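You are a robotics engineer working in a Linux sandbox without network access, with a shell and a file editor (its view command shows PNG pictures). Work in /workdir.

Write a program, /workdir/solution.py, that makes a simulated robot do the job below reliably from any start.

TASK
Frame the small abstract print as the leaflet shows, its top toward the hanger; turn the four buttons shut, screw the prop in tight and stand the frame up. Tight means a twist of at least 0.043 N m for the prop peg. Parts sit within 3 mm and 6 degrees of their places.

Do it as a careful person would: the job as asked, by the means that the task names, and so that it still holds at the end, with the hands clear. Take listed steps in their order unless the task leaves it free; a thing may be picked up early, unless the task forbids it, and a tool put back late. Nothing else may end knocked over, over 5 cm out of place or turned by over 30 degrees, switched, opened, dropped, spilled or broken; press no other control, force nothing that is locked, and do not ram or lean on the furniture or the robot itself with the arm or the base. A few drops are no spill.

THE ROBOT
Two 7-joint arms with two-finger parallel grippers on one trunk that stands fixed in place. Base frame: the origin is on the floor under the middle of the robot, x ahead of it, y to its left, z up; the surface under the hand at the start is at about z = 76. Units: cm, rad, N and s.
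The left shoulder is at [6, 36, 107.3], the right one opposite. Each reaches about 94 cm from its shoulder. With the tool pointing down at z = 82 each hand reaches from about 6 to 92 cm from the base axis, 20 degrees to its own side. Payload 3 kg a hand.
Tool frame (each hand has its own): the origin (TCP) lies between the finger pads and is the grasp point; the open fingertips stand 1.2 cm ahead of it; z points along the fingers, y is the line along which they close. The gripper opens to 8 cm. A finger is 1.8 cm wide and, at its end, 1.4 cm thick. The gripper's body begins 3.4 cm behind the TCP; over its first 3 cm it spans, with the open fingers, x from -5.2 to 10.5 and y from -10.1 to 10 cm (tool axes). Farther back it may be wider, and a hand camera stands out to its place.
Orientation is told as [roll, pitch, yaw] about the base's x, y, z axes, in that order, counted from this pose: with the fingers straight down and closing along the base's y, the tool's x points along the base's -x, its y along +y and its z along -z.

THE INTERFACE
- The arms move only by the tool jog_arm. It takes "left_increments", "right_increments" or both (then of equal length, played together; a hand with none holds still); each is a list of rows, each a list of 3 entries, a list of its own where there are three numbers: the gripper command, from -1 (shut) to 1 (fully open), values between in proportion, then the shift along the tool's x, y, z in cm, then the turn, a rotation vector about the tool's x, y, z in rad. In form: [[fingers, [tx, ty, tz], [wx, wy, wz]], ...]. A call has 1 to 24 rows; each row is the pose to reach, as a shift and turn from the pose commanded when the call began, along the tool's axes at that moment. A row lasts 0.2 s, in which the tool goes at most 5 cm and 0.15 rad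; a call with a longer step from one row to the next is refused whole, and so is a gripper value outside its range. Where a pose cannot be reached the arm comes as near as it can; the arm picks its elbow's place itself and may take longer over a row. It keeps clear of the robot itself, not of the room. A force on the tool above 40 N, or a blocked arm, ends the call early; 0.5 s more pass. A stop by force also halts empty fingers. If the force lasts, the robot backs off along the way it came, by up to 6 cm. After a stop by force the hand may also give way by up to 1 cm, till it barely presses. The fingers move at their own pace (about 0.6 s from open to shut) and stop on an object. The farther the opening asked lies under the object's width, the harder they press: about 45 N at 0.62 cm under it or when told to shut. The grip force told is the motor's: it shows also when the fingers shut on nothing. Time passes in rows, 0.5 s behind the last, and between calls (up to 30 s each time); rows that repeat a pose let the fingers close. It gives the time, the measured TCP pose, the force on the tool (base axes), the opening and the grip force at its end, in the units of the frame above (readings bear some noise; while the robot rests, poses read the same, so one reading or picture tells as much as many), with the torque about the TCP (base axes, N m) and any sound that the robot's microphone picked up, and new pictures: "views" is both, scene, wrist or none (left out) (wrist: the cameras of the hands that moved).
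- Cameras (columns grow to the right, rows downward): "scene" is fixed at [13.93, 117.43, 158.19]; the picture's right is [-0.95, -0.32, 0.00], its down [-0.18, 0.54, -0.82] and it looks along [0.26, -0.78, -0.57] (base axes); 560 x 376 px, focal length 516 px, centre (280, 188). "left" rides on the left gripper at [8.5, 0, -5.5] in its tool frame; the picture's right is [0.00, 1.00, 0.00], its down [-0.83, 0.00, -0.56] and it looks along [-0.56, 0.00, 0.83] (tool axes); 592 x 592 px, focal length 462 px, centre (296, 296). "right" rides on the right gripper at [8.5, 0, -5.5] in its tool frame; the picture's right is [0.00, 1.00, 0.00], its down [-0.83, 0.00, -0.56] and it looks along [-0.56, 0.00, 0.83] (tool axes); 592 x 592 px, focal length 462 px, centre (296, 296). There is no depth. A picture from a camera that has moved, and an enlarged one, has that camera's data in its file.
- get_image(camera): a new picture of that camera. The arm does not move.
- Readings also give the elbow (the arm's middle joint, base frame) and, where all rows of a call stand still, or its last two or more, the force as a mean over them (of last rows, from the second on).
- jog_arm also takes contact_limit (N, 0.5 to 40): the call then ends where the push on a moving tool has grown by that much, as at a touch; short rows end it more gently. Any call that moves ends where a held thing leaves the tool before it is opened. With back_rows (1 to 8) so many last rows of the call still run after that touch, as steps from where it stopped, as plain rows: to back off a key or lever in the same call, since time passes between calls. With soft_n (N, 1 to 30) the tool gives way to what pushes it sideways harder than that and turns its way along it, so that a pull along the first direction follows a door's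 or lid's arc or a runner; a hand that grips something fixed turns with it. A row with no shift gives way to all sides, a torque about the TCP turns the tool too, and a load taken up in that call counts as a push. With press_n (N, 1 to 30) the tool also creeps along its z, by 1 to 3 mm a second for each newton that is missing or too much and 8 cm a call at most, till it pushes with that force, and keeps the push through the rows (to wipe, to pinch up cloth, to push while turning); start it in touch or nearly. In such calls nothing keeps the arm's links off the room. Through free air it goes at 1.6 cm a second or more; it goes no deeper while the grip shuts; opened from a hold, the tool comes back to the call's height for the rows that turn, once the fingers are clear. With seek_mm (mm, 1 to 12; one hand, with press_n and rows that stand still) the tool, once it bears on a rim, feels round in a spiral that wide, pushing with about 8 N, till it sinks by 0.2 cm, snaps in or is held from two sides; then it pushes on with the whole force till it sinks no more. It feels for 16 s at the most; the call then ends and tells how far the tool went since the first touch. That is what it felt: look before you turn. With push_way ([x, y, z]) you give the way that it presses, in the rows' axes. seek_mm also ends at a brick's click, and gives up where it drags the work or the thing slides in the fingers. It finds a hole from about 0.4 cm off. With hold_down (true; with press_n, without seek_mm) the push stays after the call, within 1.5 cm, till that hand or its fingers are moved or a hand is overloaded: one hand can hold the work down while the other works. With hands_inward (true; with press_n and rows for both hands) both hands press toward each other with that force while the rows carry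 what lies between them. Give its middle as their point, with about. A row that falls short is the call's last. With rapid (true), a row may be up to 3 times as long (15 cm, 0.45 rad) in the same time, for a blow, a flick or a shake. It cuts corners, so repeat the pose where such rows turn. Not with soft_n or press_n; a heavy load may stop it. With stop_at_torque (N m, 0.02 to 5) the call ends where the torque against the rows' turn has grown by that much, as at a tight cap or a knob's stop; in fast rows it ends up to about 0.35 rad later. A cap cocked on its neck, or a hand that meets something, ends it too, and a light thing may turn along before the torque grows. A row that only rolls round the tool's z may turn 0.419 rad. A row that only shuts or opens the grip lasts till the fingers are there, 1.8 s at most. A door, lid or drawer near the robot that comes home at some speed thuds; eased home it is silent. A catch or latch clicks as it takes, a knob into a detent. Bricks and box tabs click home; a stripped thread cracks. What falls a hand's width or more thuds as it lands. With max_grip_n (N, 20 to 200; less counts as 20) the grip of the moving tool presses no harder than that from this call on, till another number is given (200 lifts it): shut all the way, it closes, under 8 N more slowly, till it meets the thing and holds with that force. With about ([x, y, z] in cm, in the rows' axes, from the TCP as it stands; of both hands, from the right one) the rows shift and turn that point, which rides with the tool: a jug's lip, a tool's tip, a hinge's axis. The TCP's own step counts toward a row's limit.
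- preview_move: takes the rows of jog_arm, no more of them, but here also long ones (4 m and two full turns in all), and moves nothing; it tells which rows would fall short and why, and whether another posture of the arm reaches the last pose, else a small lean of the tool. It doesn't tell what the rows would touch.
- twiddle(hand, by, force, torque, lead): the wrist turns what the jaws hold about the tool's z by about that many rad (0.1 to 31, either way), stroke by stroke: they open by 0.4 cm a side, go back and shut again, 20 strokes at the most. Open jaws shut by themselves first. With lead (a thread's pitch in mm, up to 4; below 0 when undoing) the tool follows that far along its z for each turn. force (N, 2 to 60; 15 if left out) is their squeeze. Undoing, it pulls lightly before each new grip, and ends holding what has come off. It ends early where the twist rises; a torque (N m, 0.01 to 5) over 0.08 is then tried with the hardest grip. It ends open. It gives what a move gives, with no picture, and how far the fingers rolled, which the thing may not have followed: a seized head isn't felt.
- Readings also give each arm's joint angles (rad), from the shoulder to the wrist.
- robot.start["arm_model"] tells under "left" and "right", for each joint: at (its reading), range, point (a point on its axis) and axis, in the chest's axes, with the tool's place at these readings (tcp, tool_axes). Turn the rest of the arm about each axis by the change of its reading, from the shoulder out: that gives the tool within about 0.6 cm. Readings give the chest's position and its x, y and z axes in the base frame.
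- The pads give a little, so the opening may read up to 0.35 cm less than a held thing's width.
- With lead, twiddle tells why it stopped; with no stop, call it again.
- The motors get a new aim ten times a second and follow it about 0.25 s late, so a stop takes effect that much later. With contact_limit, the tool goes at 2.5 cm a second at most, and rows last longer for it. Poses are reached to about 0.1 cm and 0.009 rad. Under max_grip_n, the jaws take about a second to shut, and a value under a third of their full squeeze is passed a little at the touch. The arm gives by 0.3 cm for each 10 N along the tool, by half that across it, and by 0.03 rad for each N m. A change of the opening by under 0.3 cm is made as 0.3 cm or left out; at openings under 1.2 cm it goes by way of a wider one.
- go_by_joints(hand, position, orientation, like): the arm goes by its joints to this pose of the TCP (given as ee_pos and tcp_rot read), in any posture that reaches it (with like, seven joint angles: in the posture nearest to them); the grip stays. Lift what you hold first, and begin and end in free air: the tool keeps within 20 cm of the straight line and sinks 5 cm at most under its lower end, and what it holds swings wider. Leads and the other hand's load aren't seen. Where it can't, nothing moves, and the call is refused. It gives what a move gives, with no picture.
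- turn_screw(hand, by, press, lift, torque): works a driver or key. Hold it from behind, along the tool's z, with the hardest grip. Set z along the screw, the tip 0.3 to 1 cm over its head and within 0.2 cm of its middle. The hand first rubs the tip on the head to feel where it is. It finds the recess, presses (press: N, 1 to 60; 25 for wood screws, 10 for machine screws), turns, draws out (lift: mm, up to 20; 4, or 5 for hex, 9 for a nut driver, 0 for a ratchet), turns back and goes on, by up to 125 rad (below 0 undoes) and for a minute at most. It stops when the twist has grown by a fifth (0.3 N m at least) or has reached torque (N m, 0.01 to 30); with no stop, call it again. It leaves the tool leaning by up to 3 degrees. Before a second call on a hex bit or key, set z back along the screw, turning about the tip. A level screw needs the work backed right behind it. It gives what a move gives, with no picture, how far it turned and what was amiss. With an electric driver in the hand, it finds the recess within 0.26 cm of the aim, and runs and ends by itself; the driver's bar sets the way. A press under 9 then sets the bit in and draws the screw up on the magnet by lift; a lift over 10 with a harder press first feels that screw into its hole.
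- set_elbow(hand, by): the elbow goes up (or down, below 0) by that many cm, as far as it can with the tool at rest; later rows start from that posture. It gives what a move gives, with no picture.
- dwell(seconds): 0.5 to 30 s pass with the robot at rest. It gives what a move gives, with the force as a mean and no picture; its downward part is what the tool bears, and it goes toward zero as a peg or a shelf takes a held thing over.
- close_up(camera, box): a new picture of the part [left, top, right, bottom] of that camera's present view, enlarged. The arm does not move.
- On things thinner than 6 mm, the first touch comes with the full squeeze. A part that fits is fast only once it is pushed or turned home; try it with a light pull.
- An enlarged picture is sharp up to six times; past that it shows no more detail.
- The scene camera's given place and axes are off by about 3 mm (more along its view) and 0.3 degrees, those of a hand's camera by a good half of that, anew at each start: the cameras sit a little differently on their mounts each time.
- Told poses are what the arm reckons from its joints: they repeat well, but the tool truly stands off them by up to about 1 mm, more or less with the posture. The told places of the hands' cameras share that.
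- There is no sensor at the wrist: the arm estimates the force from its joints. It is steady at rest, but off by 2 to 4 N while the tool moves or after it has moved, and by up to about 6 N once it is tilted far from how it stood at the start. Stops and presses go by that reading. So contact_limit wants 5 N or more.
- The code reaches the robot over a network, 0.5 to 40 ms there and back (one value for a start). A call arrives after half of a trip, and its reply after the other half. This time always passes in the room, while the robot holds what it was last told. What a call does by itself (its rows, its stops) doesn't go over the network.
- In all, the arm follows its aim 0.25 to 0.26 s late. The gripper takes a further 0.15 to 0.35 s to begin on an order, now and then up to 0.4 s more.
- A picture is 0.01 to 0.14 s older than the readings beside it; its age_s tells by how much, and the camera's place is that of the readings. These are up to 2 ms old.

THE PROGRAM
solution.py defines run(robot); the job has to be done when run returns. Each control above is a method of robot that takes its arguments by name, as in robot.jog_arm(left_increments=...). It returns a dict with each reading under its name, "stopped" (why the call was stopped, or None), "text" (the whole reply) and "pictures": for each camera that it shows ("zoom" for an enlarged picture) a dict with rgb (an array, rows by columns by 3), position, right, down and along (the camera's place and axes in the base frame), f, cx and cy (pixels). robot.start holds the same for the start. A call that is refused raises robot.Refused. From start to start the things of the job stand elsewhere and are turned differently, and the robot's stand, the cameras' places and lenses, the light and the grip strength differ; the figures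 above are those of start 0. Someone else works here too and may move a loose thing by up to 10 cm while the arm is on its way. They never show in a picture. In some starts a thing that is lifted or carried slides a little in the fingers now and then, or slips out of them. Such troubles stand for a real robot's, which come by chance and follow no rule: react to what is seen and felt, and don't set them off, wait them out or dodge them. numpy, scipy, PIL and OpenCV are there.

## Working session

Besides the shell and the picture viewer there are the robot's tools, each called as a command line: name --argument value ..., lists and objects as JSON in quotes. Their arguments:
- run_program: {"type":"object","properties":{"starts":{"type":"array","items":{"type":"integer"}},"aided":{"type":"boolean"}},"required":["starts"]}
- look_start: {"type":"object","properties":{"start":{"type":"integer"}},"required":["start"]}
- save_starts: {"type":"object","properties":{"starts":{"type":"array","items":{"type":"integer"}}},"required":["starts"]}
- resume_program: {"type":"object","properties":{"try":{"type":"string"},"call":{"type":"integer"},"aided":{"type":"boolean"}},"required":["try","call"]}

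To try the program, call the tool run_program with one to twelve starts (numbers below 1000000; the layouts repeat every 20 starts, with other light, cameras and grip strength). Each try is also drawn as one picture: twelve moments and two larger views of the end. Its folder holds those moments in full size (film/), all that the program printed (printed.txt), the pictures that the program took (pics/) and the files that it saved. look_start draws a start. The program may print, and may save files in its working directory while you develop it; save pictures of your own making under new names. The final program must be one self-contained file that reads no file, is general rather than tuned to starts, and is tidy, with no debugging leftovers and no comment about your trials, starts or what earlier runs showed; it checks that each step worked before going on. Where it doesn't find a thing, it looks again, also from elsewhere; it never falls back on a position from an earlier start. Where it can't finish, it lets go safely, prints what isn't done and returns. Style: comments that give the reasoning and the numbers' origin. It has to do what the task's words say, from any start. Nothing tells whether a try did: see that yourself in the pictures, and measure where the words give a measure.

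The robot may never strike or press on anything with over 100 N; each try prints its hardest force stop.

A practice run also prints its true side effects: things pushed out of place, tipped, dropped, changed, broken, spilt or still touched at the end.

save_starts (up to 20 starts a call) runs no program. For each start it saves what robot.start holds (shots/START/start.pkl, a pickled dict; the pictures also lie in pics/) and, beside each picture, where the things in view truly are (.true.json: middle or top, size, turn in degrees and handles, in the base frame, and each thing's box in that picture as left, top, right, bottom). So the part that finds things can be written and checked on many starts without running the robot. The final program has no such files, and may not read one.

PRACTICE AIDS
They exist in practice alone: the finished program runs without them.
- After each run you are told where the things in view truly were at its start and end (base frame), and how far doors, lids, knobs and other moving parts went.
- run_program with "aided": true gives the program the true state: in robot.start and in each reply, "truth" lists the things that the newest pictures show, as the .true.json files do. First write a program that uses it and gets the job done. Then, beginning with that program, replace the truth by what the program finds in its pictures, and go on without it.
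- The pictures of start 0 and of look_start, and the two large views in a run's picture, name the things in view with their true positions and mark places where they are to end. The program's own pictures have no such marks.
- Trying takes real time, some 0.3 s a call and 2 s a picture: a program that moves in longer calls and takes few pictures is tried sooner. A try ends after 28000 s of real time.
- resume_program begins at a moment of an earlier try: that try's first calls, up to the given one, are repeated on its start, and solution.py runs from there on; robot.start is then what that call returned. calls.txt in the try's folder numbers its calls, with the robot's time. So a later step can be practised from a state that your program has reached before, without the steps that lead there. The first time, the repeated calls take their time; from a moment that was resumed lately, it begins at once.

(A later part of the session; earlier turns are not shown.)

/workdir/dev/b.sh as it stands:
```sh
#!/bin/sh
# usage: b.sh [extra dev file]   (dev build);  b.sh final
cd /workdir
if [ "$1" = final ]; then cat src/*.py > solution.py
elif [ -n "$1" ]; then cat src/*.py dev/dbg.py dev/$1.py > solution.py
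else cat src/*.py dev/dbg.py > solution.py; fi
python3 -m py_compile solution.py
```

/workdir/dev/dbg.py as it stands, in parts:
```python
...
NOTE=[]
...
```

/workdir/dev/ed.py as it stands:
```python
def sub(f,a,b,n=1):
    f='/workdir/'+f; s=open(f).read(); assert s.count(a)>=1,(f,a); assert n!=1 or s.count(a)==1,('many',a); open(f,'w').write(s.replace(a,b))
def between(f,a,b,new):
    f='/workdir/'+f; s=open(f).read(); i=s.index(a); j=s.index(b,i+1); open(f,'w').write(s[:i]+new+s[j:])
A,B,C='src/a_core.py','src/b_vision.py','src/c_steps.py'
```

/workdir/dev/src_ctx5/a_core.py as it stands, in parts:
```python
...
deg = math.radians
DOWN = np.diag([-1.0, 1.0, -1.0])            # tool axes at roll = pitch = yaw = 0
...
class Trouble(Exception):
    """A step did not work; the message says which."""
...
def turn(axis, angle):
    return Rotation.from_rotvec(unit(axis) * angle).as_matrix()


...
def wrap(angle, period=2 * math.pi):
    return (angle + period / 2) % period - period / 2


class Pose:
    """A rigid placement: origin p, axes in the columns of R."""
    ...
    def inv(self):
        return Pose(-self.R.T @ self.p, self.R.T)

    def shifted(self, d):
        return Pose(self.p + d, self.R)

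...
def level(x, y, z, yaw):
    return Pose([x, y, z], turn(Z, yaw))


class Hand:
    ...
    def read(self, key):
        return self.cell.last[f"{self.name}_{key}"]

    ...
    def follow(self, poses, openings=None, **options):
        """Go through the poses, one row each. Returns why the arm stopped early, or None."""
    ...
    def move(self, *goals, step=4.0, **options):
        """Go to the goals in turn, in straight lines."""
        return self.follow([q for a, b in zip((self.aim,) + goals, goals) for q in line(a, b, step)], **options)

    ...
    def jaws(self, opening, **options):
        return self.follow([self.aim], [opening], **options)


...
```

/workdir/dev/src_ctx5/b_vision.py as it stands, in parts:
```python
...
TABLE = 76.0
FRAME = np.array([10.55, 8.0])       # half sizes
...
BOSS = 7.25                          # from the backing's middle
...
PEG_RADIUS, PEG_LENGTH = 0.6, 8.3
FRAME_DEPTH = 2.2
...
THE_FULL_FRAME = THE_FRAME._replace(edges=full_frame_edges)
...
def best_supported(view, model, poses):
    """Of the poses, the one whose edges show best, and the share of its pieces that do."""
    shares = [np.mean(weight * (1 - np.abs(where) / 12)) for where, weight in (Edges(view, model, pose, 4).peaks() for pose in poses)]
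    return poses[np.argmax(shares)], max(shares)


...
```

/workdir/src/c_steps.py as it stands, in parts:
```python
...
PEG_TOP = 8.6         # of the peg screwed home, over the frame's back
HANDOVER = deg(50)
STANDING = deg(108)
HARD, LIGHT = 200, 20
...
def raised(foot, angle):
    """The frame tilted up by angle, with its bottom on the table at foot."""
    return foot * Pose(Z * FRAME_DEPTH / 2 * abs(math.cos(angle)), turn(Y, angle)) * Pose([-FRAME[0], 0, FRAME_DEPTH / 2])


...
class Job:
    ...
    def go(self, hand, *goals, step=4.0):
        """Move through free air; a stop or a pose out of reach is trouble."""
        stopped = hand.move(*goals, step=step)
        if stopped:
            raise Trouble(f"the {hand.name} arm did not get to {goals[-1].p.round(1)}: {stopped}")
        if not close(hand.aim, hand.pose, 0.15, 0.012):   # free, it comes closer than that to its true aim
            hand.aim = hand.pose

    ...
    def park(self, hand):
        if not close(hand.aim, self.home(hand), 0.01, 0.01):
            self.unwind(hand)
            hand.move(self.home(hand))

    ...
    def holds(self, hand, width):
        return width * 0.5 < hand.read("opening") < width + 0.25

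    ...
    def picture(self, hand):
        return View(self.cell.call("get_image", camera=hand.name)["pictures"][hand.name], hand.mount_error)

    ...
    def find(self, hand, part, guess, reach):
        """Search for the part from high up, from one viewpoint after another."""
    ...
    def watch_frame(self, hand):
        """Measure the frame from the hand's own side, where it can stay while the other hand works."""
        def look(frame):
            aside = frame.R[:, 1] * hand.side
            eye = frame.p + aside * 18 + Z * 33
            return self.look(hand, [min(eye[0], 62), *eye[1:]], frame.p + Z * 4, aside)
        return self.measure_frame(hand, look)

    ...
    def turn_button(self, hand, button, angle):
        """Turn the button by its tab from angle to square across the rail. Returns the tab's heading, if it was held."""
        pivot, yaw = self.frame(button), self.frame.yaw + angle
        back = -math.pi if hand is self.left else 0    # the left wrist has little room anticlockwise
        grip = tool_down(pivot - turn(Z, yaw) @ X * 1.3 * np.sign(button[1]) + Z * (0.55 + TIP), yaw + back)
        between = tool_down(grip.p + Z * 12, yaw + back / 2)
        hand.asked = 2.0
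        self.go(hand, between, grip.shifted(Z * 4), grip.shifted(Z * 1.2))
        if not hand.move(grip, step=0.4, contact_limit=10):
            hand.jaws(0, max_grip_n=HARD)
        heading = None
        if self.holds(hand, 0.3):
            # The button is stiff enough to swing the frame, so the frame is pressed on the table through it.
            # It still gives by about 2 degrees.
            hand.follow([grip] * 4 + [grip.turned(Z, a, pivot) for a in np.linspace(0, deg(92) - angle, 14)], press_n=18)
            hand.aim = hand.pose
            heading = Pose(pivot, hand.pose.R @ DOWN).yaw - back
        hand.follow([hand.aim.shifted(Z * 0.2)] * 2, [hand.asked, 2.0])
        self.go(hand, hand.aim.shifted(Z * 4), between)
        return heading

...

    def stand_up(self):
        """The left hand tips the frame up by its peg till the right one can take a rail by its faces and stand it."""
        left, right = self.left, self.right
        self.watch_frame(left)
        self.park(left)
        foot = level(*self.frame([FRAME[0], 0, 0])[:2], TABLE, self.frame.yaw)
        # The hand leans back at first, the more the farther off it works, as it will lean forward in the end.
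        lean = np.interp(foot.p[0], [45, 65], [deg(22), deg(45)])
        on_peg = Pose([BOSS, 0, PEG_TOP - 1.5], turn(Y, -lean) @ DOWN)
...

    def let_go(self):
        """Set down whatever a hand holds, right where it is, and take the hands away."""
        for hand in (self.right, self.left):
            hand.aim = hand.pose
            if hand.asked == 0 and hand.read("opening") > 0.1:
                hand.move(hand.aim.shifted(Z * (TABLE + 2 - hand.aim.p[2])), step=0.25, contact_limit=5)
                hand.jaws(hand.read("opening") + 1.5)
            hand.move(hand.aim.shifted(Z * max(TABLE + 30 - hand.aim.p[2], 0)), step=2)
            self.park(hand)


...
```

run_program --starts '[9,6,7,8,10,11]' --aided true

```text
start 9: the program ran to its end; ended at 618 s after 283 calls; force stops 1, the hardest at 40 N; side effects: none; picture: runs/037_start9/film.png
truly, at the start (base frame, cm): small photo frame middle [74.2, 5.7, 77.1], turned 87.0 degrees; small pane middle [66.0, 40.4, 78.7], turned -85.0 degrees; window mount middle [67.4, 24.5, 78.7], turned -85.0 degrees; small abstract print middle [66.4, -13.5, 78.7], turned -87.0 degrees; small backing board middle [67.4, -29.4, 79.2], turned 93.0 degrees; prop peg middle [79.6, -20.9, 80.7], turned -87.0 degrees; print board middle [69.4, -21.3, 77.6], turned -87.0 degrees; upper left turn button middle [69.3, -1.3, 78.6], turned to 0.0 degrees (shut 0.0, open 180.0); pane board middle [66.7, 32.4, 77.3], turned -85.0 degrees; upper right turn button middle [68.0, 13.2, 78.6], turned to 0.0 degrees (shut 0.0, open 180.0); right table drawer middle [74.7, -38.3, 67.1], slid to 0.0 (shut 0.0, open 34.0); checked cloth middle [89.8, -33.2, 76.6], its own corners [[96.4, -37.8, 76.5],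 [98.1, -40.6, 76.3], [98.6, -40.0, 76.1], [90.2, -32.1, 76.9]], 26% lying open; lower left turn button middle [79.8, -1.8, 78.6], turned to 0.0 degrees (shut 0.0, open 180.0); spray bottle trigger middle [82.4, 48.6, 98.5], turned to -0.0 degrees (shut 0.0, open 20.0)
truly, at the end (base frame, cm): small photo frame middle [67.0, 3.2, 77.1], turned 92.0 degrees; small abstract print middle [67.1, 3.1, 77.7], turned -88.0 degrees; small backing board middle [67.1, 3.1, 78.5], turned 92.0 degrees; prop peg middle [74.3, 3.3, 82.7], turned -100.0 degrees
truly, parts that move: upper left turn button turns from 0 (shut) to 180 (open) degrees: 0 at the start, 0 to 89.9 on the way, 89.9 at the end; upper right turn button turns from 0 (shut) to 180 (open) degrees: 0 at the start, 0 to 92.1 on the way, 92.1 at the end; right table drawer slides from 0 (shut) to 340 (open) mm: 0 at the start, 0 to 0 on the way, 0 at the end; lower left turn button turns from 0 (shut) to 180 (open) degrees: 0 at the start, 0 to 89.1 on the way, 89 at the end; spray bottle trigger turns from 0 (shut) to 20 (open) degrees: -0 at the start, -0 to -0 on the way, -0 at the end; lower right turn button turns from 0 (shut) to 180 (open) degrees: 0 at the start, 0 to 92.4 on the way, 92.4 at the end; left table drawer slides from 0 (shut) to 340 (open) mm: 0 at the start, 0 to 0 on the way, 0 at the end
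26 SHORT right [ 72.5  14.8 102.9] [ 68.5  12.  104.1]  can: row 8 (row 8: the arm is stretched; short by 0.8 cm and 0.052 rad)']
193 STOP ['turn_button', 'turn_buttons'] stopped in row 2 (left hand): the force on the tool passed its limit at 40 N (th
273 SHORT left [ 78.    3.6 102.5] [77.8  3.7 92.9] can: row 3 (row 3: the arm is stretched; short by 2.4 cm and 0.0 rad)']
Stopped: the left arm did not get to [ 78.    3.6 102.5]: out of reach. Not done: standing the frame up.
274 STOP ['let_go'] stopped in row 3 (right hand): the force on the tool changed by as much as was a
280 SHORT left [ 77.8   3.7 106. ] [77.6  3.7 94.7] can: row 2 (row 2: the arm is stretched; short by 1.9 cm and 0.0 rad)']
pinch  0.05 0.09  0.08 0.04 pinch  0.04 0.05  0.03 0.03 b-1 b2 b3 b2 pm0.31 pm0.08 pm0.08 pm0.05 tilt 47/0.84

start 6: the program ran to its end; ended at 614 s after 280 calls; force stops 0; side effects: none; picture: runs/037_start6/film.png
truly, at the start (base frame, cm): small photo frame middle [54.9, 15.7, 77.1], turned 89.0 degrees; small pane middle [47.5, 51.9, 78.7], turned -95.0 degrees; window mount middle [46.2, 35.9, 78.7], turned -95.0 degrees; small abstract print middle [46.5, -3.6, 78.7], turned -89.0 degrees; small backing board middle [46.7, -19.6, 79.2], turned 91.0 degrees; prop peg middle [59.3, -11.4, 80.7], turned -89.0 degrees; upper right turn button middle [48.6, 23.1, 78.6], turned to 0.0 degrees (shut 0.0, open 180.0); print board middle [49.1, -11.6, 77.6], turned -89.0 degrees; checked cloth middle [69.9, -23.2, 76.6], its own corners [[76.4, -27.8, 76.5], [78.1, -30.6, 76.3], [78.7, -30.0, 76.1], [70.2, -22.1, 77.0]], 26% lying open; lower right turn button middle [59.1, 22.9, 78.6], turned to 0.0 degrees (shut 0.0, open 180.0); pane board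 middle [46.9, 43.9, 77.3], turned -95.0 degrees; lower left turn button middle [60.8, 8.4, 78.6], turned to 0.0 degrees (shut 0.0, open 180.0); spray bottle trigger middle [62.4, 58.6, 98.5], turned to -0.0 degrees (shut 0.0, open 20.0); sand abstract print middle [80.7, -8.3, 76.0], its own corners [[66.5, 3.1, 76.0], [65.2, -17.9, 76.0], [94.9, -19.6, 76.0], [96.1, 1.3, 76.0]], 100% lying open; kitten print middle [80.9, -8.1, 76.1], its own corners [[66.6, 3.1, 76.1], [65.5, -17.9, 76.1], [95.1, -19.4, 76.1], [96.2, 1.6, 76.1]], 100% lying open; rust abstract print middle [81.1, -8.0, 76.1], its own corners [[66.7, 3.1, 76.1], [65.7, -17.9, 76.1], [95.4, -19.2, 76.1], [96.4, 1.8, 76.1]], 100% lying open
truly, at the end (base frame, cm): small photo frame middle [61.4, 15.4, 86.3], turned 94.0 degrees; small pane middle [61.4, 15.3, 86.2], turned -86.0 degrees; window mount middle [61.7, 15.3, 86.1], turned -86.0 degrees; small abstract print middle [61.9, 15.4, 86.0], turned -86.0 degrees; small backing board middle [62.8, 15.5, 85.9], turned 94.0 degrees; prop peg middle [64.4, 15.6, 77.7], turned -81.0 degrees; spray bottle trigger middle [62.4, 58.6, 98.5], turned to -0.0 degrees (shut 0.0, open 20.0); upper right turn button middle [64.2, 21.8, 91.0], turned to 91.5 degrees (shut 0.0, open 180.0); pane board middle [46.9, 43.9, 77.3], turned -95.0 degrees
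truly, parts that move: upper right turn button turns from 0 (shut) to 180 (open) degrees: 0 at the start, 0 to 91.5 on the way, 91.5 at the end; lower right turn button turns from 0 (shut) to 180 (open) degrees: 0 at the start, 0 to 92.1 on the way, 92.1 at the end; lower left turn button turns from 0 (shut) to 180 (open) degrees: 0 at the start, 0 to 89 on the way, 89 at the end; spray bottle trigger turns from 0 (shut) to 20 (open) degrees: -0 at the start, -0 to -0 on the way, -0 at the end; left table drawer slides from 0 (shut) to 340 (open) mm: 0 at the start, 0 to 0 on the way, 0 at the end; upper left turn button turns from 0 (shut) to 180 (open) degrees: 0 at the start, 0 to 91.3 on the way, 91.3 at the end; right table drawer slides from 0 (shut) to 340 (open) mm: 0 at the start, 0 to 0 on the way, 0 at the end
24 SHORT right [ 56.7  16.  104. ] [ 53.9  15.9 107.2]  can: row 5 (row 5: the arm is stretched; short by 0.5 cm and 0.0 rad)']
26 SHORT right [ 53.4  24.9 102.9] [ 53.3  24.5 103. ]  can: row 12 (row 12: the arm would meet the other arm; short by 0.4 cm and 0.052 rad)']
The print is framed and the frame stands.
pinch  -0.01 0.00  -0.02 0.00 pinch  -0.02 -0.03  0.02 0.03 b0 b3 b4 b4 pm0.10 pm0.05 pm0.00 tilt 47/0.81 tilt 109/0.85

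start 7: the program ran to its end; ended at 610 s after 279 calls; force stops 1, the hardest at 43 N; side effects: none; picture: runs/037_start7/film.png
truly, at the start (base frame, cm): small photo frame middle [50.4, 4.3, 77.1], turned 94.0 degrees; small pane middle [47.3, 40.3, 78.7], turned -89.0 degrees; window mount middle [47.7, 24.3, 78.7], turned -89.0 degrees; small abstract print middle [46.0, -13.0, 78.7], turned -90.0 degrees; small backing board middle [46.1, -29.0, 79.2], turned 90.0 degrees; prop peg middle [58.8, -20.9, 80.7], turned -90.0 degrees; spray bottle trigger middle [62.4, 48.6, 98.5], turned to -0.0 degrees (shut 0.0, open 20.0); spray bottle middle [63.0, 45.0, 89.5], turned -80.0 degrees; pane board middle [47.5, 32.3, 77.3], turned -89.0 degrees; dry-wipe marker middle [67.6, 34.6, 76.9], turned -108.0 degrees; print board middle [48.5, -21.0, 77.6], turned -90.0 degrees; lower right turn button middle [53.9, 11.8, 78.6], turned to 0.0 degrees (shut 0.0, open 180.0); marker cap middle [72.5, 33.0, 76.9], turned -108.0 degrees; upper right turn button middle [43.4, 11.0, 78.6], turned to 0.0 degrees (shut 0.0, open 180.0); upper left turn button middle [46.4, -3.2, 78.6], turned to 0.0 degrees (shut 0.0, open 180.0); tumbler middle [78.0, 36.0, 80.6], turned -90.0 degrees
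truly, at the end (base frame, cm): small photo frame middle [53.7, 2.5, 77.1], turned 94.0 degrees; small abstract print middle [53.8, 2.6, 77.7], turned -86.0 degrees; small backing board middle [53.8, 2.6, 78.5], turned 94.0 degrees; prop peg middle [61.0, 3.1, 82.7], turned -102.0 degrees; spray bottle trigger middle [62.4, 48.6, 98.5], turned to -0.0 degrees (shut 0.0, open 20.0); pane board middle [47.5, 32.3, 77.3], turned -89.0 degrees; spray bottle middle [63.0, 45.0, 89.5], turned -80.0 degrees; print board middle [48.6, -21.2, 77.6], turned -89.0 degrees
truly, parts that move: spray bottle trigger turns from 0 (shut) to 20 (open) degrees: -0 at the start, -0 to -0 on the way, -0 at the end; lower right turn button turns from 0 (shut) to 180 (open) degrees: 0 at the start, 0 to 93.5 on the way, 93.4 at the end; upper right turn button turns from 0 (shut) to 180 (open) degrees: 0 at the start, 0 to 93.3 on the way, 93.3 at the end; upper left turn button turns from 0 (shut) to 180 (open) degrees: 0 at the start, 0 to 88.2 on the way, 88.2 at the end; left table drawer slides from 0 (shut) to 340 (open) mm: 0 at the start, 0 to 0 on the way, 0 at the end; lower left turn button turns from 0 (shut) to 180 (open) degrees: 0 at the start, 0 to 86.6 on the way, 86.6 at the end; right table drawer slides from 0 (shut) to 340 (open) mm: 0 at the start, 0 to 0 on the way, 0 at the end
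215 STOP ['turn_button', 'turn_buttons'] stopped in row 2 (left hand): the force on the tool passed its limit at 43 N (th
Stopped: the tilted frame does not show clearly. Not done: standing the frame up.
274 STOP ['let_go'] stopped in row 2 (left hand): the force on the tool changed by as much as was as
pinch  0.02 0.04  0.02 0.00 pinch  0.00 -0.01  -0.08 -0.08 b0 b4 b7 b5 pm0.17 pm0.04 pm0.02 tilt 48/0.22

start 8: the program ran to its end; ended at 611 s after 276 calls; force stops 0; side effects: none; picture: runs/037_start8/film.png
truly, at the start (base frame, cm): small photo frame middle [55.7, 5.1, 77.1], turned -89.0 degrees; small pane middle [41.5, 41.6, 78.7], turned -91.0 degrees; window mount middle [41.3, 25.6, 78.7], turned -91.0 degrees; small abstract print middle [40.8, -18.6, 78.7], turned -89.0 degrees; small backing board middle [41.2, -34.6, 79.2], turned 91.0 degrees; prop peg middle [53.7, -26.2, 80.7], turned -89.0 degrees; lower left turn button middle [49.5, 12.2, 78.6], turned to 0.0 degrees (shut 0.0, open 180.0); upper left turn button middle [60.0, 12.4, 78.6], turned to 0.0 degrees (shut 0.0, open 180.0); spray bottle trigger middle [57.4, 48.6, 98.5], turned to -0.0 degrees (shut 0.0, open 20.0); pane board middle [41.4, 33.6, 77.3], turned -91.0 degrees; spray bottle middle [58.0, 45.0, 89.5], turned -80.0 degrees; dry-wipe marker middle [62.6, 34.6, 76.9], turned -108.0 degrees; lower right turn button middle [51.8, -2.1, 78.6], turned to 0.0 degrees (shut 0.0, open 180.0); upper right turn button middle [62.3, -1.9, 78.6], turned to 0.0 degrees (shut 0.0, open 180.0); marker cap middle [67.5, 33.0, 76.9], turned -108.0 degrees; print board middle [43.5, -26.5, 77.6], turned -89.0 degrees
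truly, at the end (base frame, cm): small photo frame middle [55.5, 2.0, 86.3], turned 92.0 degrees; small pane middle [55.5, 1.9, 86.2], turned -88.0 degrees; window mount middle [55.7, 2.0, 86.1], turned -88.0 degrees; small abstract print middle [56.0, 2.1, 86.0], turned -88.0 degrees; small backing board middle [56.8, 1.9, 85.9], turned 92.0 degrees; prop peg middle [58.4, 2.0, 77.7], turned -83.0 degrees; spray bottle trigger middle [57.4, 48.6, 98.5], turned to -0.0 degrees (shut 0.0, open 20.0); spray bottle middle [58.0, 45.0, 89.5], turned -80.0 degrees; pane board middle [41.4, 33.6, 77.3], turned -91.0 degrees; print board middle [43.5, -26.5, 77.6], turned -89.0 degrees; upper right turn button middle [58.4, 8.3, 91.0], turned to 91.2 degrees (shut 0.0, open 180.0)
truly, parts that move: lower left turn button turns from 0 (shut) to 180 (open) degrees: 0 at the start, 0 to 89.4 on the way, 89.2 at the end; upper left turn button turns from 0 (shut) to 180 (open) degrees: 0 at the start, 0 to 89.4 on the way, 89.4 at the end; spray bottle trigger turns from 0 (shut) to 20 (open) degrees: -0 at the start, -0 to -0 on the way, -0 at the end; lower right turn button turns from 0 (shut) to 180 (open) degrees: 0 at the start, 0 to 92.6 on the way, 92.6 at the end; upper right turn button turns from 0 (shut) to 180 (open) degrees: 0 at the start, 0 to 91.4 on the way, 91.2 at the end; left table drawer slides from 0 (shut) to 340 (open) mm: 0 at the start, 0 to 0 on the way, 0 at the end
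The print is framed and the frame stands.
pinch  0.04 0.07  0.06 0.05 pinch  0.03 0.03  -0.04 0.00 b-2 b0 b2 b2 pm0.06 pm0.01 tilt 41/0.84 tilt 109/0.84

start 10: the program ran to its end; ended at 665 s after 307 calls; force stops 1, the hardest at 42 N; side effects: none; picture: runs/037_start10/film.png
truly, at the start (base frame, cm): small photo frame middle [59.8, 1.5, 77.1], turned 92.0 degrees; small pane middle [52.7, 38.2, 78.7], turned -90.0 degrees; window mount middle [52.8, 22.2, 78.7], turned -90.0 degrees; small abstract print middle [51.1, -19.2, 78.7], turned -89.0 degrees; small backing board middle [51.4, -35.2, 79.2], turned 91.0 degrees; prop peg middle [63.9, -26.8, 80.7], turned -89.0 degrees; upper right turn button middle [53.1, 8.5, 78.6], turned to 0.0 degrees (shut 0.0, open 180.0); lower right turn button middle [63.6, 8.8, 78.6], turned to 0.0 degrees (shut 0.0, open 180.0); pane board middle [52.7, 30.2, 77.3], turned -90.0 degrees; upper left turn button middle [55.5, -5.9, 78.6], turned to 0.0 degrees (shut 0.0, open 180.0); spray bottle middle [68.0, 40.0, 89.5], turned -80.0 degrees; lower left turn button middle [66.0, -5.6, 78.6], turned to 0.0 degrees (shut 0.0, open 180.0); print board middle [53.7, -27.1, 77.6], turned -89.0 degrees; dry-wipe marker middle [72.6, 29.6, 76.9], turned -108.0 degrees; left table drawer middle [59.7, 14.0, 67.1], slid to 0.0 (shut 0.0, open 34.0); marker cap middle [77.5, 28.0, 76.9], turned -108.0 degrees
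truly, at the end (base frame, cm): small photo frame middle [65.7, 0.3, 86.3], turned 95.0 degrees; small pane middle [65.6, 0.3, 86.2], turned -85.0 degrees; window mount middle [65.9, 0.4, 86.1], turned -85.0 degrees; small abstract print middle [66.2, 0.4, 86.0], turned -85.0 degrees; small backing board middle [67.0, 0.3, 85.9], turned 95.0 degrees; prop peg middle [68.6, 0.5, 77.7], turned -81.0 degrees; pane board middle [52.7, 30.2, 77.3], turned -90.0 degrees
truly, parts that move: upper right turn button turns from 0 (shut) to 180 (open) degrees: 0 at the start, 0 to 90.5 on the way, 90.5 at the end; lower right turn button turns from 0 (shut) to 180 (open) degrees: 0 at the start, 0 to 92.4 on the way, 92.4 at the end; upper left turn button turns from 0 (shut) to 180 (open) degrees: 0 at the start, 0 to 89.7 on the way, 89.7 at the end; lower left turn button turns from 0 (shut) to 180 (open) degrees: 0 at the start, 0 to 88.6 on the way, 88.6 at the end; left table drawer slides from 0 (shut) to 340 (open) mm: 0 at the start, 0 to 0 on the way, 0 at the end; right table drawer slides from 0 (shut) to 340 (open) mm: 0 at the start, 0 to 0 on the way, 0 at the end; spray bottle trigger turns from 0 (shut) to 20 (open) degrees: -0 at the start, -0 to -0 on the way, -0 at the end
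236 STOP ['turn_button', 'turn_buttons'] stopped in row 2 (left hand): the force on the tool passed its limit at 42 N (th
The print is framed and the frame stands.
pinch  0.05 0.05  0.03 0.04 pinch FAILED pinch  0.01 0.01  -0.05 -0.05 b1 b3 b5 b4 pm0.10 pm0.04 pm0.05 tilt 36/0.55 tilt 109/0.85

start 11: the program ran to its end; ended at 605 s after 273 calls; force stops 0; side effects: none; picture: runs/037_start11/film.png
truly, at the start (base frame, cm): small photo frame middle [50.0, 1.7, 77.1], turned 97.0 degrees; small pane middle [41.0, 36.7, 78.7], turned -87.0 degrees; window mount middle [41.8, 20.7, 78.7], turned -87.0 degrees; small abstract print middle [41.3, -21.6, 78.7], turned -92.0 degrees; small backing board middle [40.7, -37.6, 79.2], turned 88.0 degrees; prop peg middle [53.6, -29.9, 80.7], turned -92.0 degrees; spray bottle trigger middle [57.4, 43.6, 98.5], turned to -0.0 degrees (shut 0.0, open 20.0); lower right turn button middle [53.1, 9.3, 78.6], turned to 0.0 degrees (shut 0.0, open 180.0); checked cloth middle [64.9, -38.2, 76.6], its own corners [[71.4, -42.8, 76.5], [73.1, -45.6, 76.3], [73.6, -45.0, 76.1], [65.2, -37.1, 77.0]], 26% lying open; framing leaflet middle [80.1, 6.2, 88.4], turned -91.0 degrees; spray bottle middle [58.0, 40.0, 89.5], turned -80.0 degrees; print board middle [43.5, -29.7, 77.6], turned -92.0 degrees; lower left turn button middle [56.8, -4.7, 78.6], turned to 0.0 degrees (shut 0.0, open 180.0); upper right turn button middle [42.7, 8.0, 78.6], turned to 0.0 degrees (shut 0.0, open 180.0); sand abstract print middle [75.6, -23.3, 76.0], its own corners [[61.4, -11.9, 76.0], [60.2, -32.9, 76.0], [89.8, -34.7, 76.0], [91.1, -13.7, 76.0]], 100% lying open; kitten print middle [75.8, -23.2, 76.1], its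 own corners [[61.6, -11.9, 76.1], [60.5, -32.9, 76.1], [90.1, -34.4, 76.1], [91.2, -13.5, 76.1]], 100% lying open
truly, at the end (base frame, cm): small photo frame middle [49.6, -4.1, 77.1], turned 99.0 degrees; small abstract print middle [49.7, -4.2, 77.7], turned -81.0 degrees; small backing board middle [49.5, -4.1, 78.5], turned 99.0 degrees; prop peg middle [56.7, -3.0, 82.7], turned -104.0 degrees; spray bottle trigger middle [57.4, 43.6, 98.5], turned to -0.0 degrees (shut 0.0, open 20.0); spray bottle middle [58.0, 40.0, 89.5], turned -80.0 degrees; pane board middle [41.4, 28.7, 77.3], turned -87.0 degrees; print board middle [43.5, -29.7, 77.6], turned -92.0 degrees
truly, parts that move: spray bottle trigger turns from 0 (shut) to 20 (open) degrees: -0 at the start, -0 to -0 on the way, -0 at the end; lower right turn button turns from 0 (shut) to 180 (open) degrees: 0 at the start, 0 to 92.3 on the way, 92.3 at the end; lower left turn button turns from 0 (shut) to 180 (open) degrees: 0 at the start, 0 to 86.2 on the way, 86.2 at the end; upper right turn button turns from 0 (shut) to 180 (open) degrees: 0 at the start, 0 to 89.6 on the way, 89.6 at the end; upper left turn button turns from 0 (shut) to 180 (open) degrees: 0 at the start, 0 to 88.7 on the way, 88.3 at the end; left table drawer slides from 0 (shut) to 340 (open) mm: 0 at the start, 0 to 0 on the way, 0 at the end; right table drawer slides from 0 (shut) to 340 (open) mm: 0 at the start, 0 to 0 on the way, 0 at the end
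Stopped: the tilted frame does not show clearly. Not done: standing the frame up.
268 STOP ['let_go'] stopped in row 2 (left hand): the force on the tool changed by as much as was as
pinch  0.03 0.03  -0.01 0.01 pinch  0.00 0.00  0.01 0.00 b-2 b2 b4 b4 pm0.15 pm0.06 pm0.04 tilt 48/0.12
```

```bash
cd /workdir && for r in 7 11 10; do grep -A22 -m1 'l jog stand_up' runs/037_start$r/log.txt | sed 's/  */ /g' | cut -c1-150 | grep -vE 'T (pane|mount|print|backing)'; echo; done; grep -B6 -A6 'passed its limit' runs/037_start7/log.txt | sed 's/  */ /g' | cut -c1-250
```

```text
264 l jog stand_up [51.06 2.53 88.55] F [-0.3 -2.9 2.8] w 4.02 q [-1.4, -0.6, 2.1, 2.4, -0.4, 0.0, 1.3] 
265 l jog stand_up [53.44 2.68 85.3 ] F [-1.7 -2.7 0.5] w 4.02 q [-1.6, -0.6, 2.2, 2.4, -0.3, -0.1, 1.3] 
266 l jog stand_up [53.43 2.68 85.31] F [-1.6 -2.5 0.7] w 1.17 q [-1.6, -0.6, 2.2, 2.4, -0.3, -0.1, 1.3] 
 T frame [53.6, 2.4, 77.1] 94.0 0 [76.0, 78.3]
 T peg [61.0, 3.0, 82.6] -102.0 1 [78.5, 86.8]
267 l jog stand_up [60.87 2.95 85.33] F [-4.8 -1.5 13.7] w 1.16 q [-2.3, -0.7, 2.7, 1.6, 0.5, 1.1, 0.3] 
268 r jog stand_up [ 42.54 -13.09 91.71] F [1.5 0.2 0.9] w 8.0 q [0.1, 0.1, 0.0, 2.7, 1.8, 1.3, -0.5] 
269 pic right stand_up
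 sup [50.77 2.42 85.89] 2.58 0.22104461820003155
270 r jog let_go [ 42.57 -13.06 106.01] F [0.8 1.6 0. ] w 8.0 q [0.1, -0.3, 0.0, 2.8, 1.7, 1.3, -0.1] 
271 r jog unwind<park [ 35.05 -35.93 116.83] F [ 0. 0.8 -1.9] w 8.0 q [-0.1, -0.7, 0.1, 2.4, 0.0, 1.7, -0.0] 
272 r go_ unwind<park [ 34.9 -36.01 116.65] F [ 1. 0.1 -1.1] w 8.0 q [-0.1, -0.7, 0.1, 2.4, 0.0, 1.7, -0.0] 
273 r jog park<let_go [ 34.94 -35.99 116.65] F [ 1.1 0.2 -1.1] w 8.0 q [-0.1, -0.7, 0.1, 2.4, 0.0, 1.7, -0.0] 
274 l jog let_go [60.86 3.03 85.37] F [ 0.6 -3. -1.4] w 1.16 q [-2.3, -0.7, 2.7, 1.6, 0.5, 1.1, 0.3] stopped in row 2 (left hand): the force on the to
275 l jog let_go [60.85 3.05 85.27] F [ 0.9 -2.8 0.4] w 2.67 q [-2.2, -0.7, 2.7, 1.6, 0.5, 1.1, 0.3] 
276 l jog let_go [ 60.67 2.98 105.98] F [-0.2 -1.1 -0.4] w 2.67 q [-2.0, -0.6, 2.3, 1.5, 0.5, 1.5, 0.3] 
277 l jog unwind<park [ 34.75 11.77 116.43] F [ 0.9 -0.4 -1.2] w 2.67 q [-1.8, 0.6, 2.5, 2.3, -0.1, 1.5, 0.9] 

258 l jog stand_up [47. -3.07 88.79] F [-0.1 -0.1 1.8] w 4.0 q [-1.3, -0.5, 2.2, 2.4, -0.1, 0.2, 1.1] 
259 l jog stand_up [48.99 -3.05 85.37] F [ 1.3 -0.5 2.4] w 4.0 q [-1.5, -0.6, 2.3, 2.3, -0.1, 0.1, 1.1] 
260 l jog stand_up [48.94 -3.02 85.36] F [ 1.3 -0.4 2.3] w 1.2 q [-1.5, -0.6, 2.3, 2.3, -0.1, 0.1, 1.1] 
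 T frame [49.4, -4.3, 77.2] 99.0 0 [76.0, 78.3]
 T peg [56.6, -3.1, 82.6] -104.0 1 [78.5, 86.8]
261 l jog stand_up [56.47 -2.98 85.42] F [-5.4 0.3 18.2] w 1.17 q [-2.1, -0.8, 2.5, 1.6, 0.6, 1.3, 0.3] 
262 r jog stand_up [ 38.3 -18.6 90.99] F [0.1 2.4 1.4] w 8.01 q [0.0, 0.2, -0.1, 2.8, 1.6, 1.5, -0.6] 
263 pic right stand_up
 sup [46.39 -3.15 86.13] 0.68 0.11777220730813302
264 r jog let_go [ 38.41 -18.63 106.02] F [ 0.7 2.4 -0.2] w 8.01 q [0.0, -0.4, -0.1, 2.9, 1.5, 1.5, -0.1] 
265 r jog unwind<park [ 35.14 -36.06 116.64] F [-1.1 5.7 1.5] w 8.01 q [-0.1, -0.7, 0.1, 2.4, 0.0, 1.6, -0.1] 
266 r go_ unwind<park [ 34.92 -35.99 116.63] F [-0.3 2.8 1.9] w 8.01 q [-0.1, -0.7, 0.1, 2.4, 0.0, 1.6, -0.1] 
267 r jog park<let_go [ 34.94 -36. 116.63] F [-0.3 2.8 1.9] w 8.01 q [-0.1, -0.7, 0.1, 2.4, 0.0, 1.6, -0.1] 
 T frame [49.6, -4.1, 77.1] 99.0 0 [76.0, 78.3]
 T peg [56.7, -2.9, 82.7] -104.0 0 [78.6, 86.8]
268 l jog let_go [56.49 -2.85 85.47] F [0.1 0. 0.7] w 1.17 q [-2.1, -0.8, 2.5, 1.6, 0.6, 1.3, 0.3] stopped in row 2 (left hand): the force on the tool

285 l jog stand_up [56.4 -0.83 88.26] F [ 0.2 -0.7 0.4] w 4.0 q [-1.5, -0.7, 2.1, 2.2, -0.4, 0.0, 1.4] 
286 l jog stand_up [59.06 -0.58 85.34] F [-0.7 -0.1 1.3] w 4.0 q [-1.6, -0.8, 2.2, 2.2, -0.4, -0.0, 1.4] 
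287 l jog stand_up [59.01 -0.53 85.32] F [-0.4 0.6 1.4] w 1.17 q [-1.6, -0.8, 2.2, 2.2, -0.4, -0.0, 1.4] 
 T frame [55.9, -0.6, 83.0] 94.0 35 [76.0, 90.0]
 T peg [65.1, 0.0, 83.2] -96.0 36 [79.5, 87.0]
288 l jog stand_up [66.61 0.09 85.45] F [ 1.4 2.6 13.7] w 1.16 q [-2.3, -0.8, 2.7, 1.4, 0.4, 1.1, 0.4] 
289 r jog stand_up [ 48.19 -16.42 92.21] F [-0.5 2. 1.7] w 8.0 q [0.1, 0.2, -0.0, 2.6, 1.7, 1.3, -0.4] 
290 pic right stand_up
 sup [56.62 -0.79 83.88] 4.89 0.5517396413352821
291 r jog stand_up [ 49.21 -11.66 88.72] F [1.1 2.3 2.2] w 8.0 q [0.1, 0.3, 0.0, 2.5, 1.9, 1.2, -0.7] 
292 r jog stand_up [49.66 -8.87 87.99] F [-0.1 2.3 2. ] w 8.0 q [0.2, 0.4, 0.1, 2.5, 1.9, 1.2, -0.7] 
293 r jog stand_up [49.62 -8.83 88. ] F [-0.8 3. 2.2] w 2.18 q [0.2, 0.3, 0.1, 2.5, 1.9, 1.2, -0.7] 
294 l jog stand_up [66.68 0.13 85.5 ] F [ 1.9 0.6 -1. ] w 3.96 q [-2.3, -0.8, 2.7, 1.4, 0.4, 1.1, 0.4] 
295 l jog stand_up [ 66.43 0.16 102.59] F [ 0.7 -0.6 1.1] w 3.96 q [-2.1, -0.7, 2.4, 1.3, 0.6, 1.5, 0.3] 
296 l jog unwind<park [ 34.92 11.99 116.62] F [ 2.2 0.2 -0.3] w 3.96 q [-1.8, 0.6, 2.5, 2.3, -0.1, 1.5, 0.9] 
297 l go_ unwind<park [ 34.98 12.01 116.69] F [ 1.6 0.7 -0.6] w 3.96 q [0.0, -0.5, 0.5, 2.2, 0.3, 1.6, 0.4] 
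298 l jog park<stand_up [ 34.94 35.99 116.69] F [ 0.9 0.7 -0.9] w 3.96 q [-0.1, -0.7, 0.1, 2.4, 0.0, 1.7, -0.1] 
 T frame [65.3, 0.3, 86.5] 95.0 108 [76.0, 97.0]

 T frame [45.8, 2.8, 77.1] 95.0 0 [76.0, 78.3]
 T pane [45.8, 2.8, 77.1] -85.0 0 [77.0, 77.3]
 T mount [45.8, 2.8, 77.4] -85.0 0 [77.2, 77.6]
 T print [45.8, 2.8, 77.7] -85.0 180 [77.5, 77.8]
 T backing [45.9, 2.8, 78.5] 95.0 0 [77.8, 79.1]
214 l jog turn_button<turn_buttons [50.28 9.53 79.92] F [-4.6 2. 18.2] w 0.22 q [0.4, 0.4, 0.1, 2.3, -0.1, 0.4, -0.8] 
215 l jog turn_button<turn_buttons [50.22 9.6 79.41] F [ 0.2 -2.3 1.9] w 2.02 q [0.4, 0.4, 0.1, 2.3, -0.1, 0.4, -0.8] stopped in row 2 (left hand): the force on the tool passed its limit at 43 N (the readings are from after the stop); the commanded p
216 l jog turn_button<turn_buttons [48.66 10.69 91.98] F [-0.2 -0.6 -1.3] w 2.02 q [0.4, 0.1, 0.2, 2.4, -0.0, 0.7, -0.9] 
217 l jog look_down<measure [ 48.14 3.14 103.92] F [1.1 0. 0.1] w 2.02 q [0.5, 0.3, 0.1, 1.8, 0.3, 1.6, 0.5] 
218 pic left look_down<measure<measure_frame
 fit full_frame_edges [45.91 2.71 78.2 ] 5.38 d [ 0.22 -0.39 0. ] [-0. 0. -1.5] [0.62 1. 1. 1. ]
219 l jog turn_button<turn_buttons [38.7 9.33 84.62] F [ 1.9 -1.6 0.8] w 2.02 q [0.5, 0.1, 0.2, 2.7, -0.0, 0.4, -2.2] 
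220 l jog turn_button<turn_buttons [38.63 9.3 81.13] F [ 1.5 -1.5 1.3] w 2.02 q [0.5, 0.2, 0.2, 2.6, -0.1, 0.3, -2.3] 
```

```bash
cd /workdir && grep -h 'turn_button<' runs/037_start6/log.txt | sed 's/  */ /g' | cut -c1-90 | head -14; ls dev/d*.py | tail -5; cat dev/d23.py | head -30; for r in 7 11 10 9; do grep -n -B12 -m1 'l jog stand_up' runs/037_start$r/log.txt | sed 's/  */ /g'| cut -c1-70 | grep -E 'park<screw'; done; head -3 runs/037_start7/calls.txt; tail -3 runs/037_start7/calls.txt
```

```text
186 l jog turn_button<turn_buttons [53.35 8.51 85.22] F [-0.3 -1.1 0.2] w 1.96 q [-0.2, 0.
187 l jog turn_button<turn_buttons [53.34 8.58 81.16] F [-0.1 2. 0.2] w 1.96 q [-0.1, 0.6,
188 l jog turn_button<turn_buttons [53.31 8.53 79.99] F [-0.5 1. 0. ] w 1.96 q [-0.1, 0.6,
189 l jog turn_button<turn_buttons [53.32 8.53 79.95] F [0.8 0.7 0.1] w 0.17 q [-0.1, 0.6,
190 l jog turn_button<turn_buttons [52.07 9.81 79.93] F [-3. 2.8 17.4] w 0.17 q [0.2, 0.5,
191 l jog turn_button<turn_buttons [51.94 9.89 79.33] F [ 0. -0.8 0.7] w 1.99 q [0.2, 0.5,
192 l jog turn_button<turn_buttons [53.3 8.59 91.14] F [ 0.4 0.3 -1.3] w 1.99 q [0.1, 0.3,
195 l jog turn_button<turn_buttons [43.09 7.81 85.22] F [0. 0.3 0.1] w 1.99 q [0.2, 0.2, 0
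196 l jog turn_button<turn_buttons [43.12 7.76 81.19] F [-0.2 -2. -0.4] w 1.99 q [0.2, 0.3
197 l jog turn_button<turn_buttons [43.12 7.8 80.02] F [-0.2 -0.1 -0.7] w 1.99 q [0.2, 0.4
198 l jog turn_button<turn_buttons [43.13 7.8 80.01] F [0. 0.2 0.5] w 0.17 q [0.2, 0.4, 0.
199 l jog turn_button<turn_buttons [41.75 8.97 79.96] F [-2. 4.6 17.3] w 0.17 q [0.5, 0.3,
200 l jog turn_button<turn_buttons [41.7 9.06 79.45] F [-0.5 0.2 -0.5] w 1.99 q [0.5, 0.3,
201 l jog turn_button<turn_buttons [43.15 7.99 91.24] F [ 0.6 0.8 -0.3] w 1.99 q [0.5, 0.0
dev/d6.py
dev/d7.py
dev/d8.py
dev/data.py
dev/dbg.py


def tr(j,name):
    return [t for t in j.cell.last['truth'] if t['name']==name][0] if any(t['name']==name for t in j.cell.last['truth']) else TRUTH[name]
def tp(j,name):
    t=tr(j,name); return level(*t['centre'][:2],ON_RAILS,wrap(deg(t['yaw']+90),math.pi))
def trial(j,name,camera,home,pd,off,mode,ov=OVERLAP):
    hand=j.left; plate=tp(j,name); pitch=deg(pd)
    inward=-plate.R[:,1]; edge=plate([-2,PLATE[1],-THICK])
    up = inward * math.sin(pitch) + Z * math.cos(pitch)
    gap=ov*math.tan(pitch)+THICK/math.cos(pitch); hand.asked=gap+0.7
    start=under_edge(edge - up * (0.35-off), inward, pitch, hand.asked, ov, camera); back=-start.R[:,2]
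    if camera @ X > 0 and hand.aim.R[0,0]<0.3: j.go(hand, tool_down(start.p + Z * 16, -math.pi / 2))
    j.go(hand, start.shifted(back * 3 + Z * 4), start.shifted(back * 3))
    hand.follow([start.shifted(back * d) for d in (2, 1.2, 0.6, 0.2, 0)])
    z0=hand.pose.p-start.p
    if mode=='step': hand.jaws(gap); hand.jaws(gap-0.4)
    if mode=='ramp': hand.follow([start]*12,np.linspace(gap+0.7,gap-1.2,12)); hand.jaws(0)
    elif mode=='pos': hand.jaws(gap-0.7)
    elif mode=='light': hand.jaws(0,max_grip_n=20)
    else: hand.jaws(0,max_grip_n=200)
    t=tr(j,name); d=plate.inv()(t['centre'])
    print('%d %+.2f %s ov%.2f: e%s w%.2f/%.2f g%.0f Fz%.0f moved %.1f t%d'%(pd,off,mode,ov,z0,hand.read('opening'),gap,hand.read('finger_force'),hand.read('ft_force')[2],d[1],t['tilt']))
    hand.aim=start; j.cell.call('jog_arm',left_increments=hand.rows([start],[gap+0.7]),max_grip_n=200); hand.asked=gap+0.7
    hand.move(start.shifted(back*3),start.shifted(back*3+Z*4))
    now=tp(j,name); d=(home.p-now.p)*[1,1,0]
    if np.linalg.norm(d)>0.6 or abs(now.yaw-home.yaw)>deg(1.5):
        G=Pose([-2,0,TIP],turn(Z,-math.pi/2)@DOWN); g=now*G; hand.asked=8
        j.go(hand,g.shifted(Z*10),g.shifted(Z*1)); hand.move(g.shifted(-Z*0.2),step=0.4); hand.move((home*G).shifted(-Z*0.2),step=0.3); hand.move(hand.aim.shifted(Z*10))
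def _f(self, poses, openings=None, **options):
422-258 r jog park<screw_in_peg [ 34.99 -35.98 116.66] F [ 0.5 -1.1 -1
410-252 r jog park<screw_in_peg [ 34.99 -36.01 116.64] F [-0.6 3.3 0.3
442-279 r jog park<screw_in_peg [ 34.93 -35.99 116.62] F [-0.4 -0.4 1.
425-257 r jog park<screw_in_peg [ 34.96 -36. 116.63] F [-0.5 -0.5 -1.9
1 1.8 s jog_arm
2 2.8 s go_by_joints
3 3.5 s jog_arm
277 603.4 s jog_arm
278 608.2 s go_by_joints
279 610.1 s jog_arm
```

```bash
cd /workdir && python3 - <<'E'
exec(open('/workdir/dev/ed.py').read())
sub(C,'''        hand.follow([hand.aim.shifted(Z * 0.2)] * 2, [hand.asked, 2.0])
''','''        # The arm has given 7 mm under the push; that is taken back before the fingers open.
        hand.follow([hand.aim.shifted(Z * 0.7)] * 4, [hand.asked] * 3 + [2.0])
''')
between(C,'''    def stand_up(self):''','''    def let_go(self):''','''    def tip_up(self, slant):
        """Tip the frame up by its peg with the left hand, and let the right one take a rail by its faces.

        Returns the frame's pose then and the right hand's grip on it, or None with the frame laid down again.
        """
        left, right = self.left, self.right
        self.watch_frame(left)
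        self.park(left)
        foot = level(*self.frame([FRAME[0], 0, 0])[:2], TABLE, self.frame.yaw)
        # Pads square to the tipping would let the peg turn between them under the frame's weight, so they
        # stand aslant. The hand leans back at first, as it will lean forward in the end.
        on_peg = Pose([BOSS, 0, PEG_TOP - 1.8], turn(Z, -slant) @ turn(Y, -deg(42)) @ DOWN)
        grip = self.frame * on_peg
        left.asked = 4
        self.go(left, grip.shifted(-grip.R[:, 2] * 4 + Z * 8), grip.shifted(-grip.R[:, 2] * 4))
        if not left.move(grip, step=0.5, contact_limit=8):
            left.jaws(0, max_grip_n=HARD)
        if self.holds(left, 2 * PEG_RADIUS):
            arc = [raised(foot, a) * on_peg for a in np.linspace(0, HANDOVER, 21)]
            left.follow(arc[1:])
            taken = self.take_rail(foot, on_peg)
            if taken:
                return taken
            self.park(right)
            left.follow(arc[::-1])
        left.jaws(4)
        self.go(left, left.aim.shifted(-left.aim.R[:, 2] * 4), left.aim.shifted(-left.aim.R[:, 2] * 4 + Z * 10))
        return None

    def take_rail(self, foot, on_peg):
        right = self.right
        # Far off, the right hand comes from a little behind; near the robot its elbow cannot fold that far.
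        slant = np.interp(foot.p[0], [48, 60], [0, deg(20)])
        on_rail = Pose([2 - FRAME[0], 0.6 - FRAME[1], -FRAME_DEPTH / 2], turn(Z, -slant) @ np.array([-X, Z, Y]).T)
        grip = raised(foot, HANDOVER - deg(3)) * on_rail
        back = -grip.R[:, 2]
        right.asked = 8
        self.go(right, grip.shifted(back * 10 + Z * 8 + X * max(46 - grip.p[0], 0)), grip.shifted(back * 8))
        # The peg gives a little between the pads, so the frame lags behind the hand.
        lags = [Pose(on_peg.p, turn(Y, -lag)) * Pose(-on_peg.p) for lag in np.radians(np.arange(-3, 15, 0.5))]
        tilted, share = best_supported(self.picture(right), flank_edges, [self.left.pose * on_peg.inv() * lag for lag in lags])
        if share < 0.3:
            return None
        grip = tilted * on_rail
        self.go(right, grip.shifted(back * 3))
        if not right.move(grip, step=0.5, contact_limit=10):
            right.jaws(0, max_grip_n=HARD)
        if self.holds(right, FRAME_DEPTH):
            return tilted, on_rail
        right.jaws(8)
        self.go(right, grip.shifted(back * 8))
        return None

    def stand_up(self):
        """The left hand tips the frame up till the right one can take it over and stand it."""
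        left, right = self.left, self.right
        taken = self.tip_up(deg(45)) or self.tip_up(deg(60)) or self.tip_up(deg(45))
        if not taken:
            raise Trouble("the frame could not be tipped up")
        tilted, on_rail = taken
        left.jaws(4)
        self.go(left, left.aim.shifted(-left.aim.R[:, 2] * 4))
        left.move(left.aim.shifted([-4, 6, 12]))
        self.park(left)
        start = level(*tilted([FRAME[0], 0, -FRAME_DEPTH / 2])[:2], TABLE, self.frame.yaw)
        angle = math.acos(tilted.R[2, 2])
        shift = X * min(self.bench[0] + 11 - start.p[0], 0)   # the peg has to end short of the leaflet
        right.follow([raised(start.shifted(shift * s + Z * 0.2), angle + (STANDING - angle) * s) * on_rail for s in np.linspace(0, 1, 21)])
        right.move(right.aim.shifted(-Z * 0.2), step=0.1)
        right.follow([right.aim] * 3, [2.6, 3.2, 8])
        self.go(right, right.aim.shifted(-right.aim.R[:, 2] * 8), step=1.5)
        stands = [raised(start.shifted(shift + X * d), STANDING + deg(1)) for d in np.arange(-1.5, 1.6, 0.15)]
        if best_supported(self.picture(right), flank_edges, stands)[1] < 0.3:
            raise Trouble("the frame does not stand")
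        self.go(right, right.aim.shifted(Z * 10 - Y * 5))
        self.park(right)

''')
E
cat > dev/d30.py <<'E'


def run(robot):
    try:
        j=Job(robot); j.laid=4
        j.frame=j.find(j.left,THE_FULL_FRAME,level(50,5,78.2,0),22)
        j.frame=level(*j.frame.p,wrap(j.frame.yaw,math.pi)); j.bench=j.frame.p[:2].copy()
        j.stand_up()
    except Exception: print(traceback.format_exc()[-900:])
    print(' '.join(NOTE))
E
dev/b.sh d30
```

```text
(no output)
```

resume_program --try "037_start11" --call 252 --aided true

```text
start 11: the program ran to its end; ended at 622 s after 31 calls; force stops 0; side effects: none; picture: runs/038_start11/film.png
truly, at the start (base frame, cm): small photo frame middle [50.0, 1.7, 77.1], turned 97.0 degrees; small pane middle [41.0, 36.7, 78.7], turned -87.0 degrees; window mount middle [41.8, 20.7, 78.7], turned -87.0 degrees; small abstract print middle [41.3, -21.6, 78.7], turned -92.0 degrees; small backing board middle [40.7, -37.6, 79.2], turned 88.0 degrees; prop peg middle [53.6, -29.9, 80.7], turned -92.0 degrees; spray bottle trigger middle [57.4, 43.6, 98.5], turned to -0.0 degrees (shut 0.0, open 20.0); lower right turn button middle [53.1, 9.3, 78.6], turned to 0.0 degrees (shut 0.0, open 180.0); checked cloth middle [64.9, -38.2, 76.6], its own corners [[71.4, -42.8, 76.5], [73.1, -45.6, 76.3], [73.6, -45.0, 76.1], [65.2, -37.1, 77.0]], 26% lying open; framing leaflet middle [80.1, 6.2, 88.4], turned -91.0 degrees; spray bottle middle [58.0, 40.0, 89.5], turned -80.0 degrees; print board middle [43.5, -29.7, 77.6], turned -92.0 degrees; lower left turn button middle [56.8, -4.7, 78.6], turned to 0.0 degrees (shut 0.0, open 180.0); upper right turn button middle [42.7, 8.0, 78.6], turned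 to 0.0 degrees (shut 0.0, open 180.0); sand abstract print middle [75.6, -23.3, 76.0], its own corners [[61.4, -11.9, 76.0], [60.2, -32.9, 76.0], [89.8, -34.7, 76.0], [91.1, -13.7, 76.0]], 100% lying open; kitten print middle [75.8, -23.2, 76.1], its own corners [[61.6, -11.9, 76.1], [60.5, -32.9, 76.1], [90.1, -34.4, 76.1], [91.2, -13.5, 76.1]], 100% lying open
truly, at the end (base frame, cm): small photo frame middle [56.4, -2.9, 86.3], turned 91.0 degrees; small pane middle [56.3, -3.0, 86.2], turned -89.0 degrees; window mount middle [56.6, -3.0, 86.1], turned -89.0 degrees; small abstract print middle [56.9, -3.0, 86.0], turned -89.0 degrees; small backing board middle [57.7, -3.0, 85.9], turned 91.0 degrees; prop peg middle [59.3, -3.0, 77.7], turned -81.0 degrees; spray bottle trigger middle [57.4, 43.6, 98.5], turned to -0.0 degrees (shut 0.0, open 20.0); spray bottle middle [58.0, 40.0, 89.5], turned -80.0 degrees; pane board middle [41.4, 28.7, 77.3], turned -87.0 degrees; print board middle [43.5, -29.7, 77.6], turned -92.0 degrees; upper left turn button middle [59.6, -9.1, 91.0], turned to 88.3 degrees (shut 0.0, open 180.0)
truly, parts that move: spray bottle trigger turns from 0 (shut) to 20 (open) degrees: -0 at the start, -0 to -0 on the way, -0 at the end; lower right turn button turns from 0 (shut) to 180 (open) degrees: 0 at the start, 0 to 92.3 on the way, 92.3 at the end; lower left turn button turns from 0 (shut) to 180 (open) degrees: 0 at the start, 0 to 86.2 on the way, 86.2 at the end; upper right turn button turns from 0 (shut) to 180 (open) degrees: 0 at the start, 0 to 89.6 on the way, 89.6 at the end; upper left turn button turns from 0 (shut) to 180 (open) degrees: 0 at the start, 0 to 88.7 on the way, 88.3 at the end; left table drawer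 slides from 0 (shut) to 340 (open) mm: 0 at the start, 0 to 0 on the way, 0 at the end; right table drawer slides from 0 (shut) to 340 (open) mm: 0 at the start, 0 to 0 on the way, 0 at the end
tilt 48/0.82 tilt 109/0.76
```

```bash
cd /workdir && dev/b.sh
```

```text
(no output)
```

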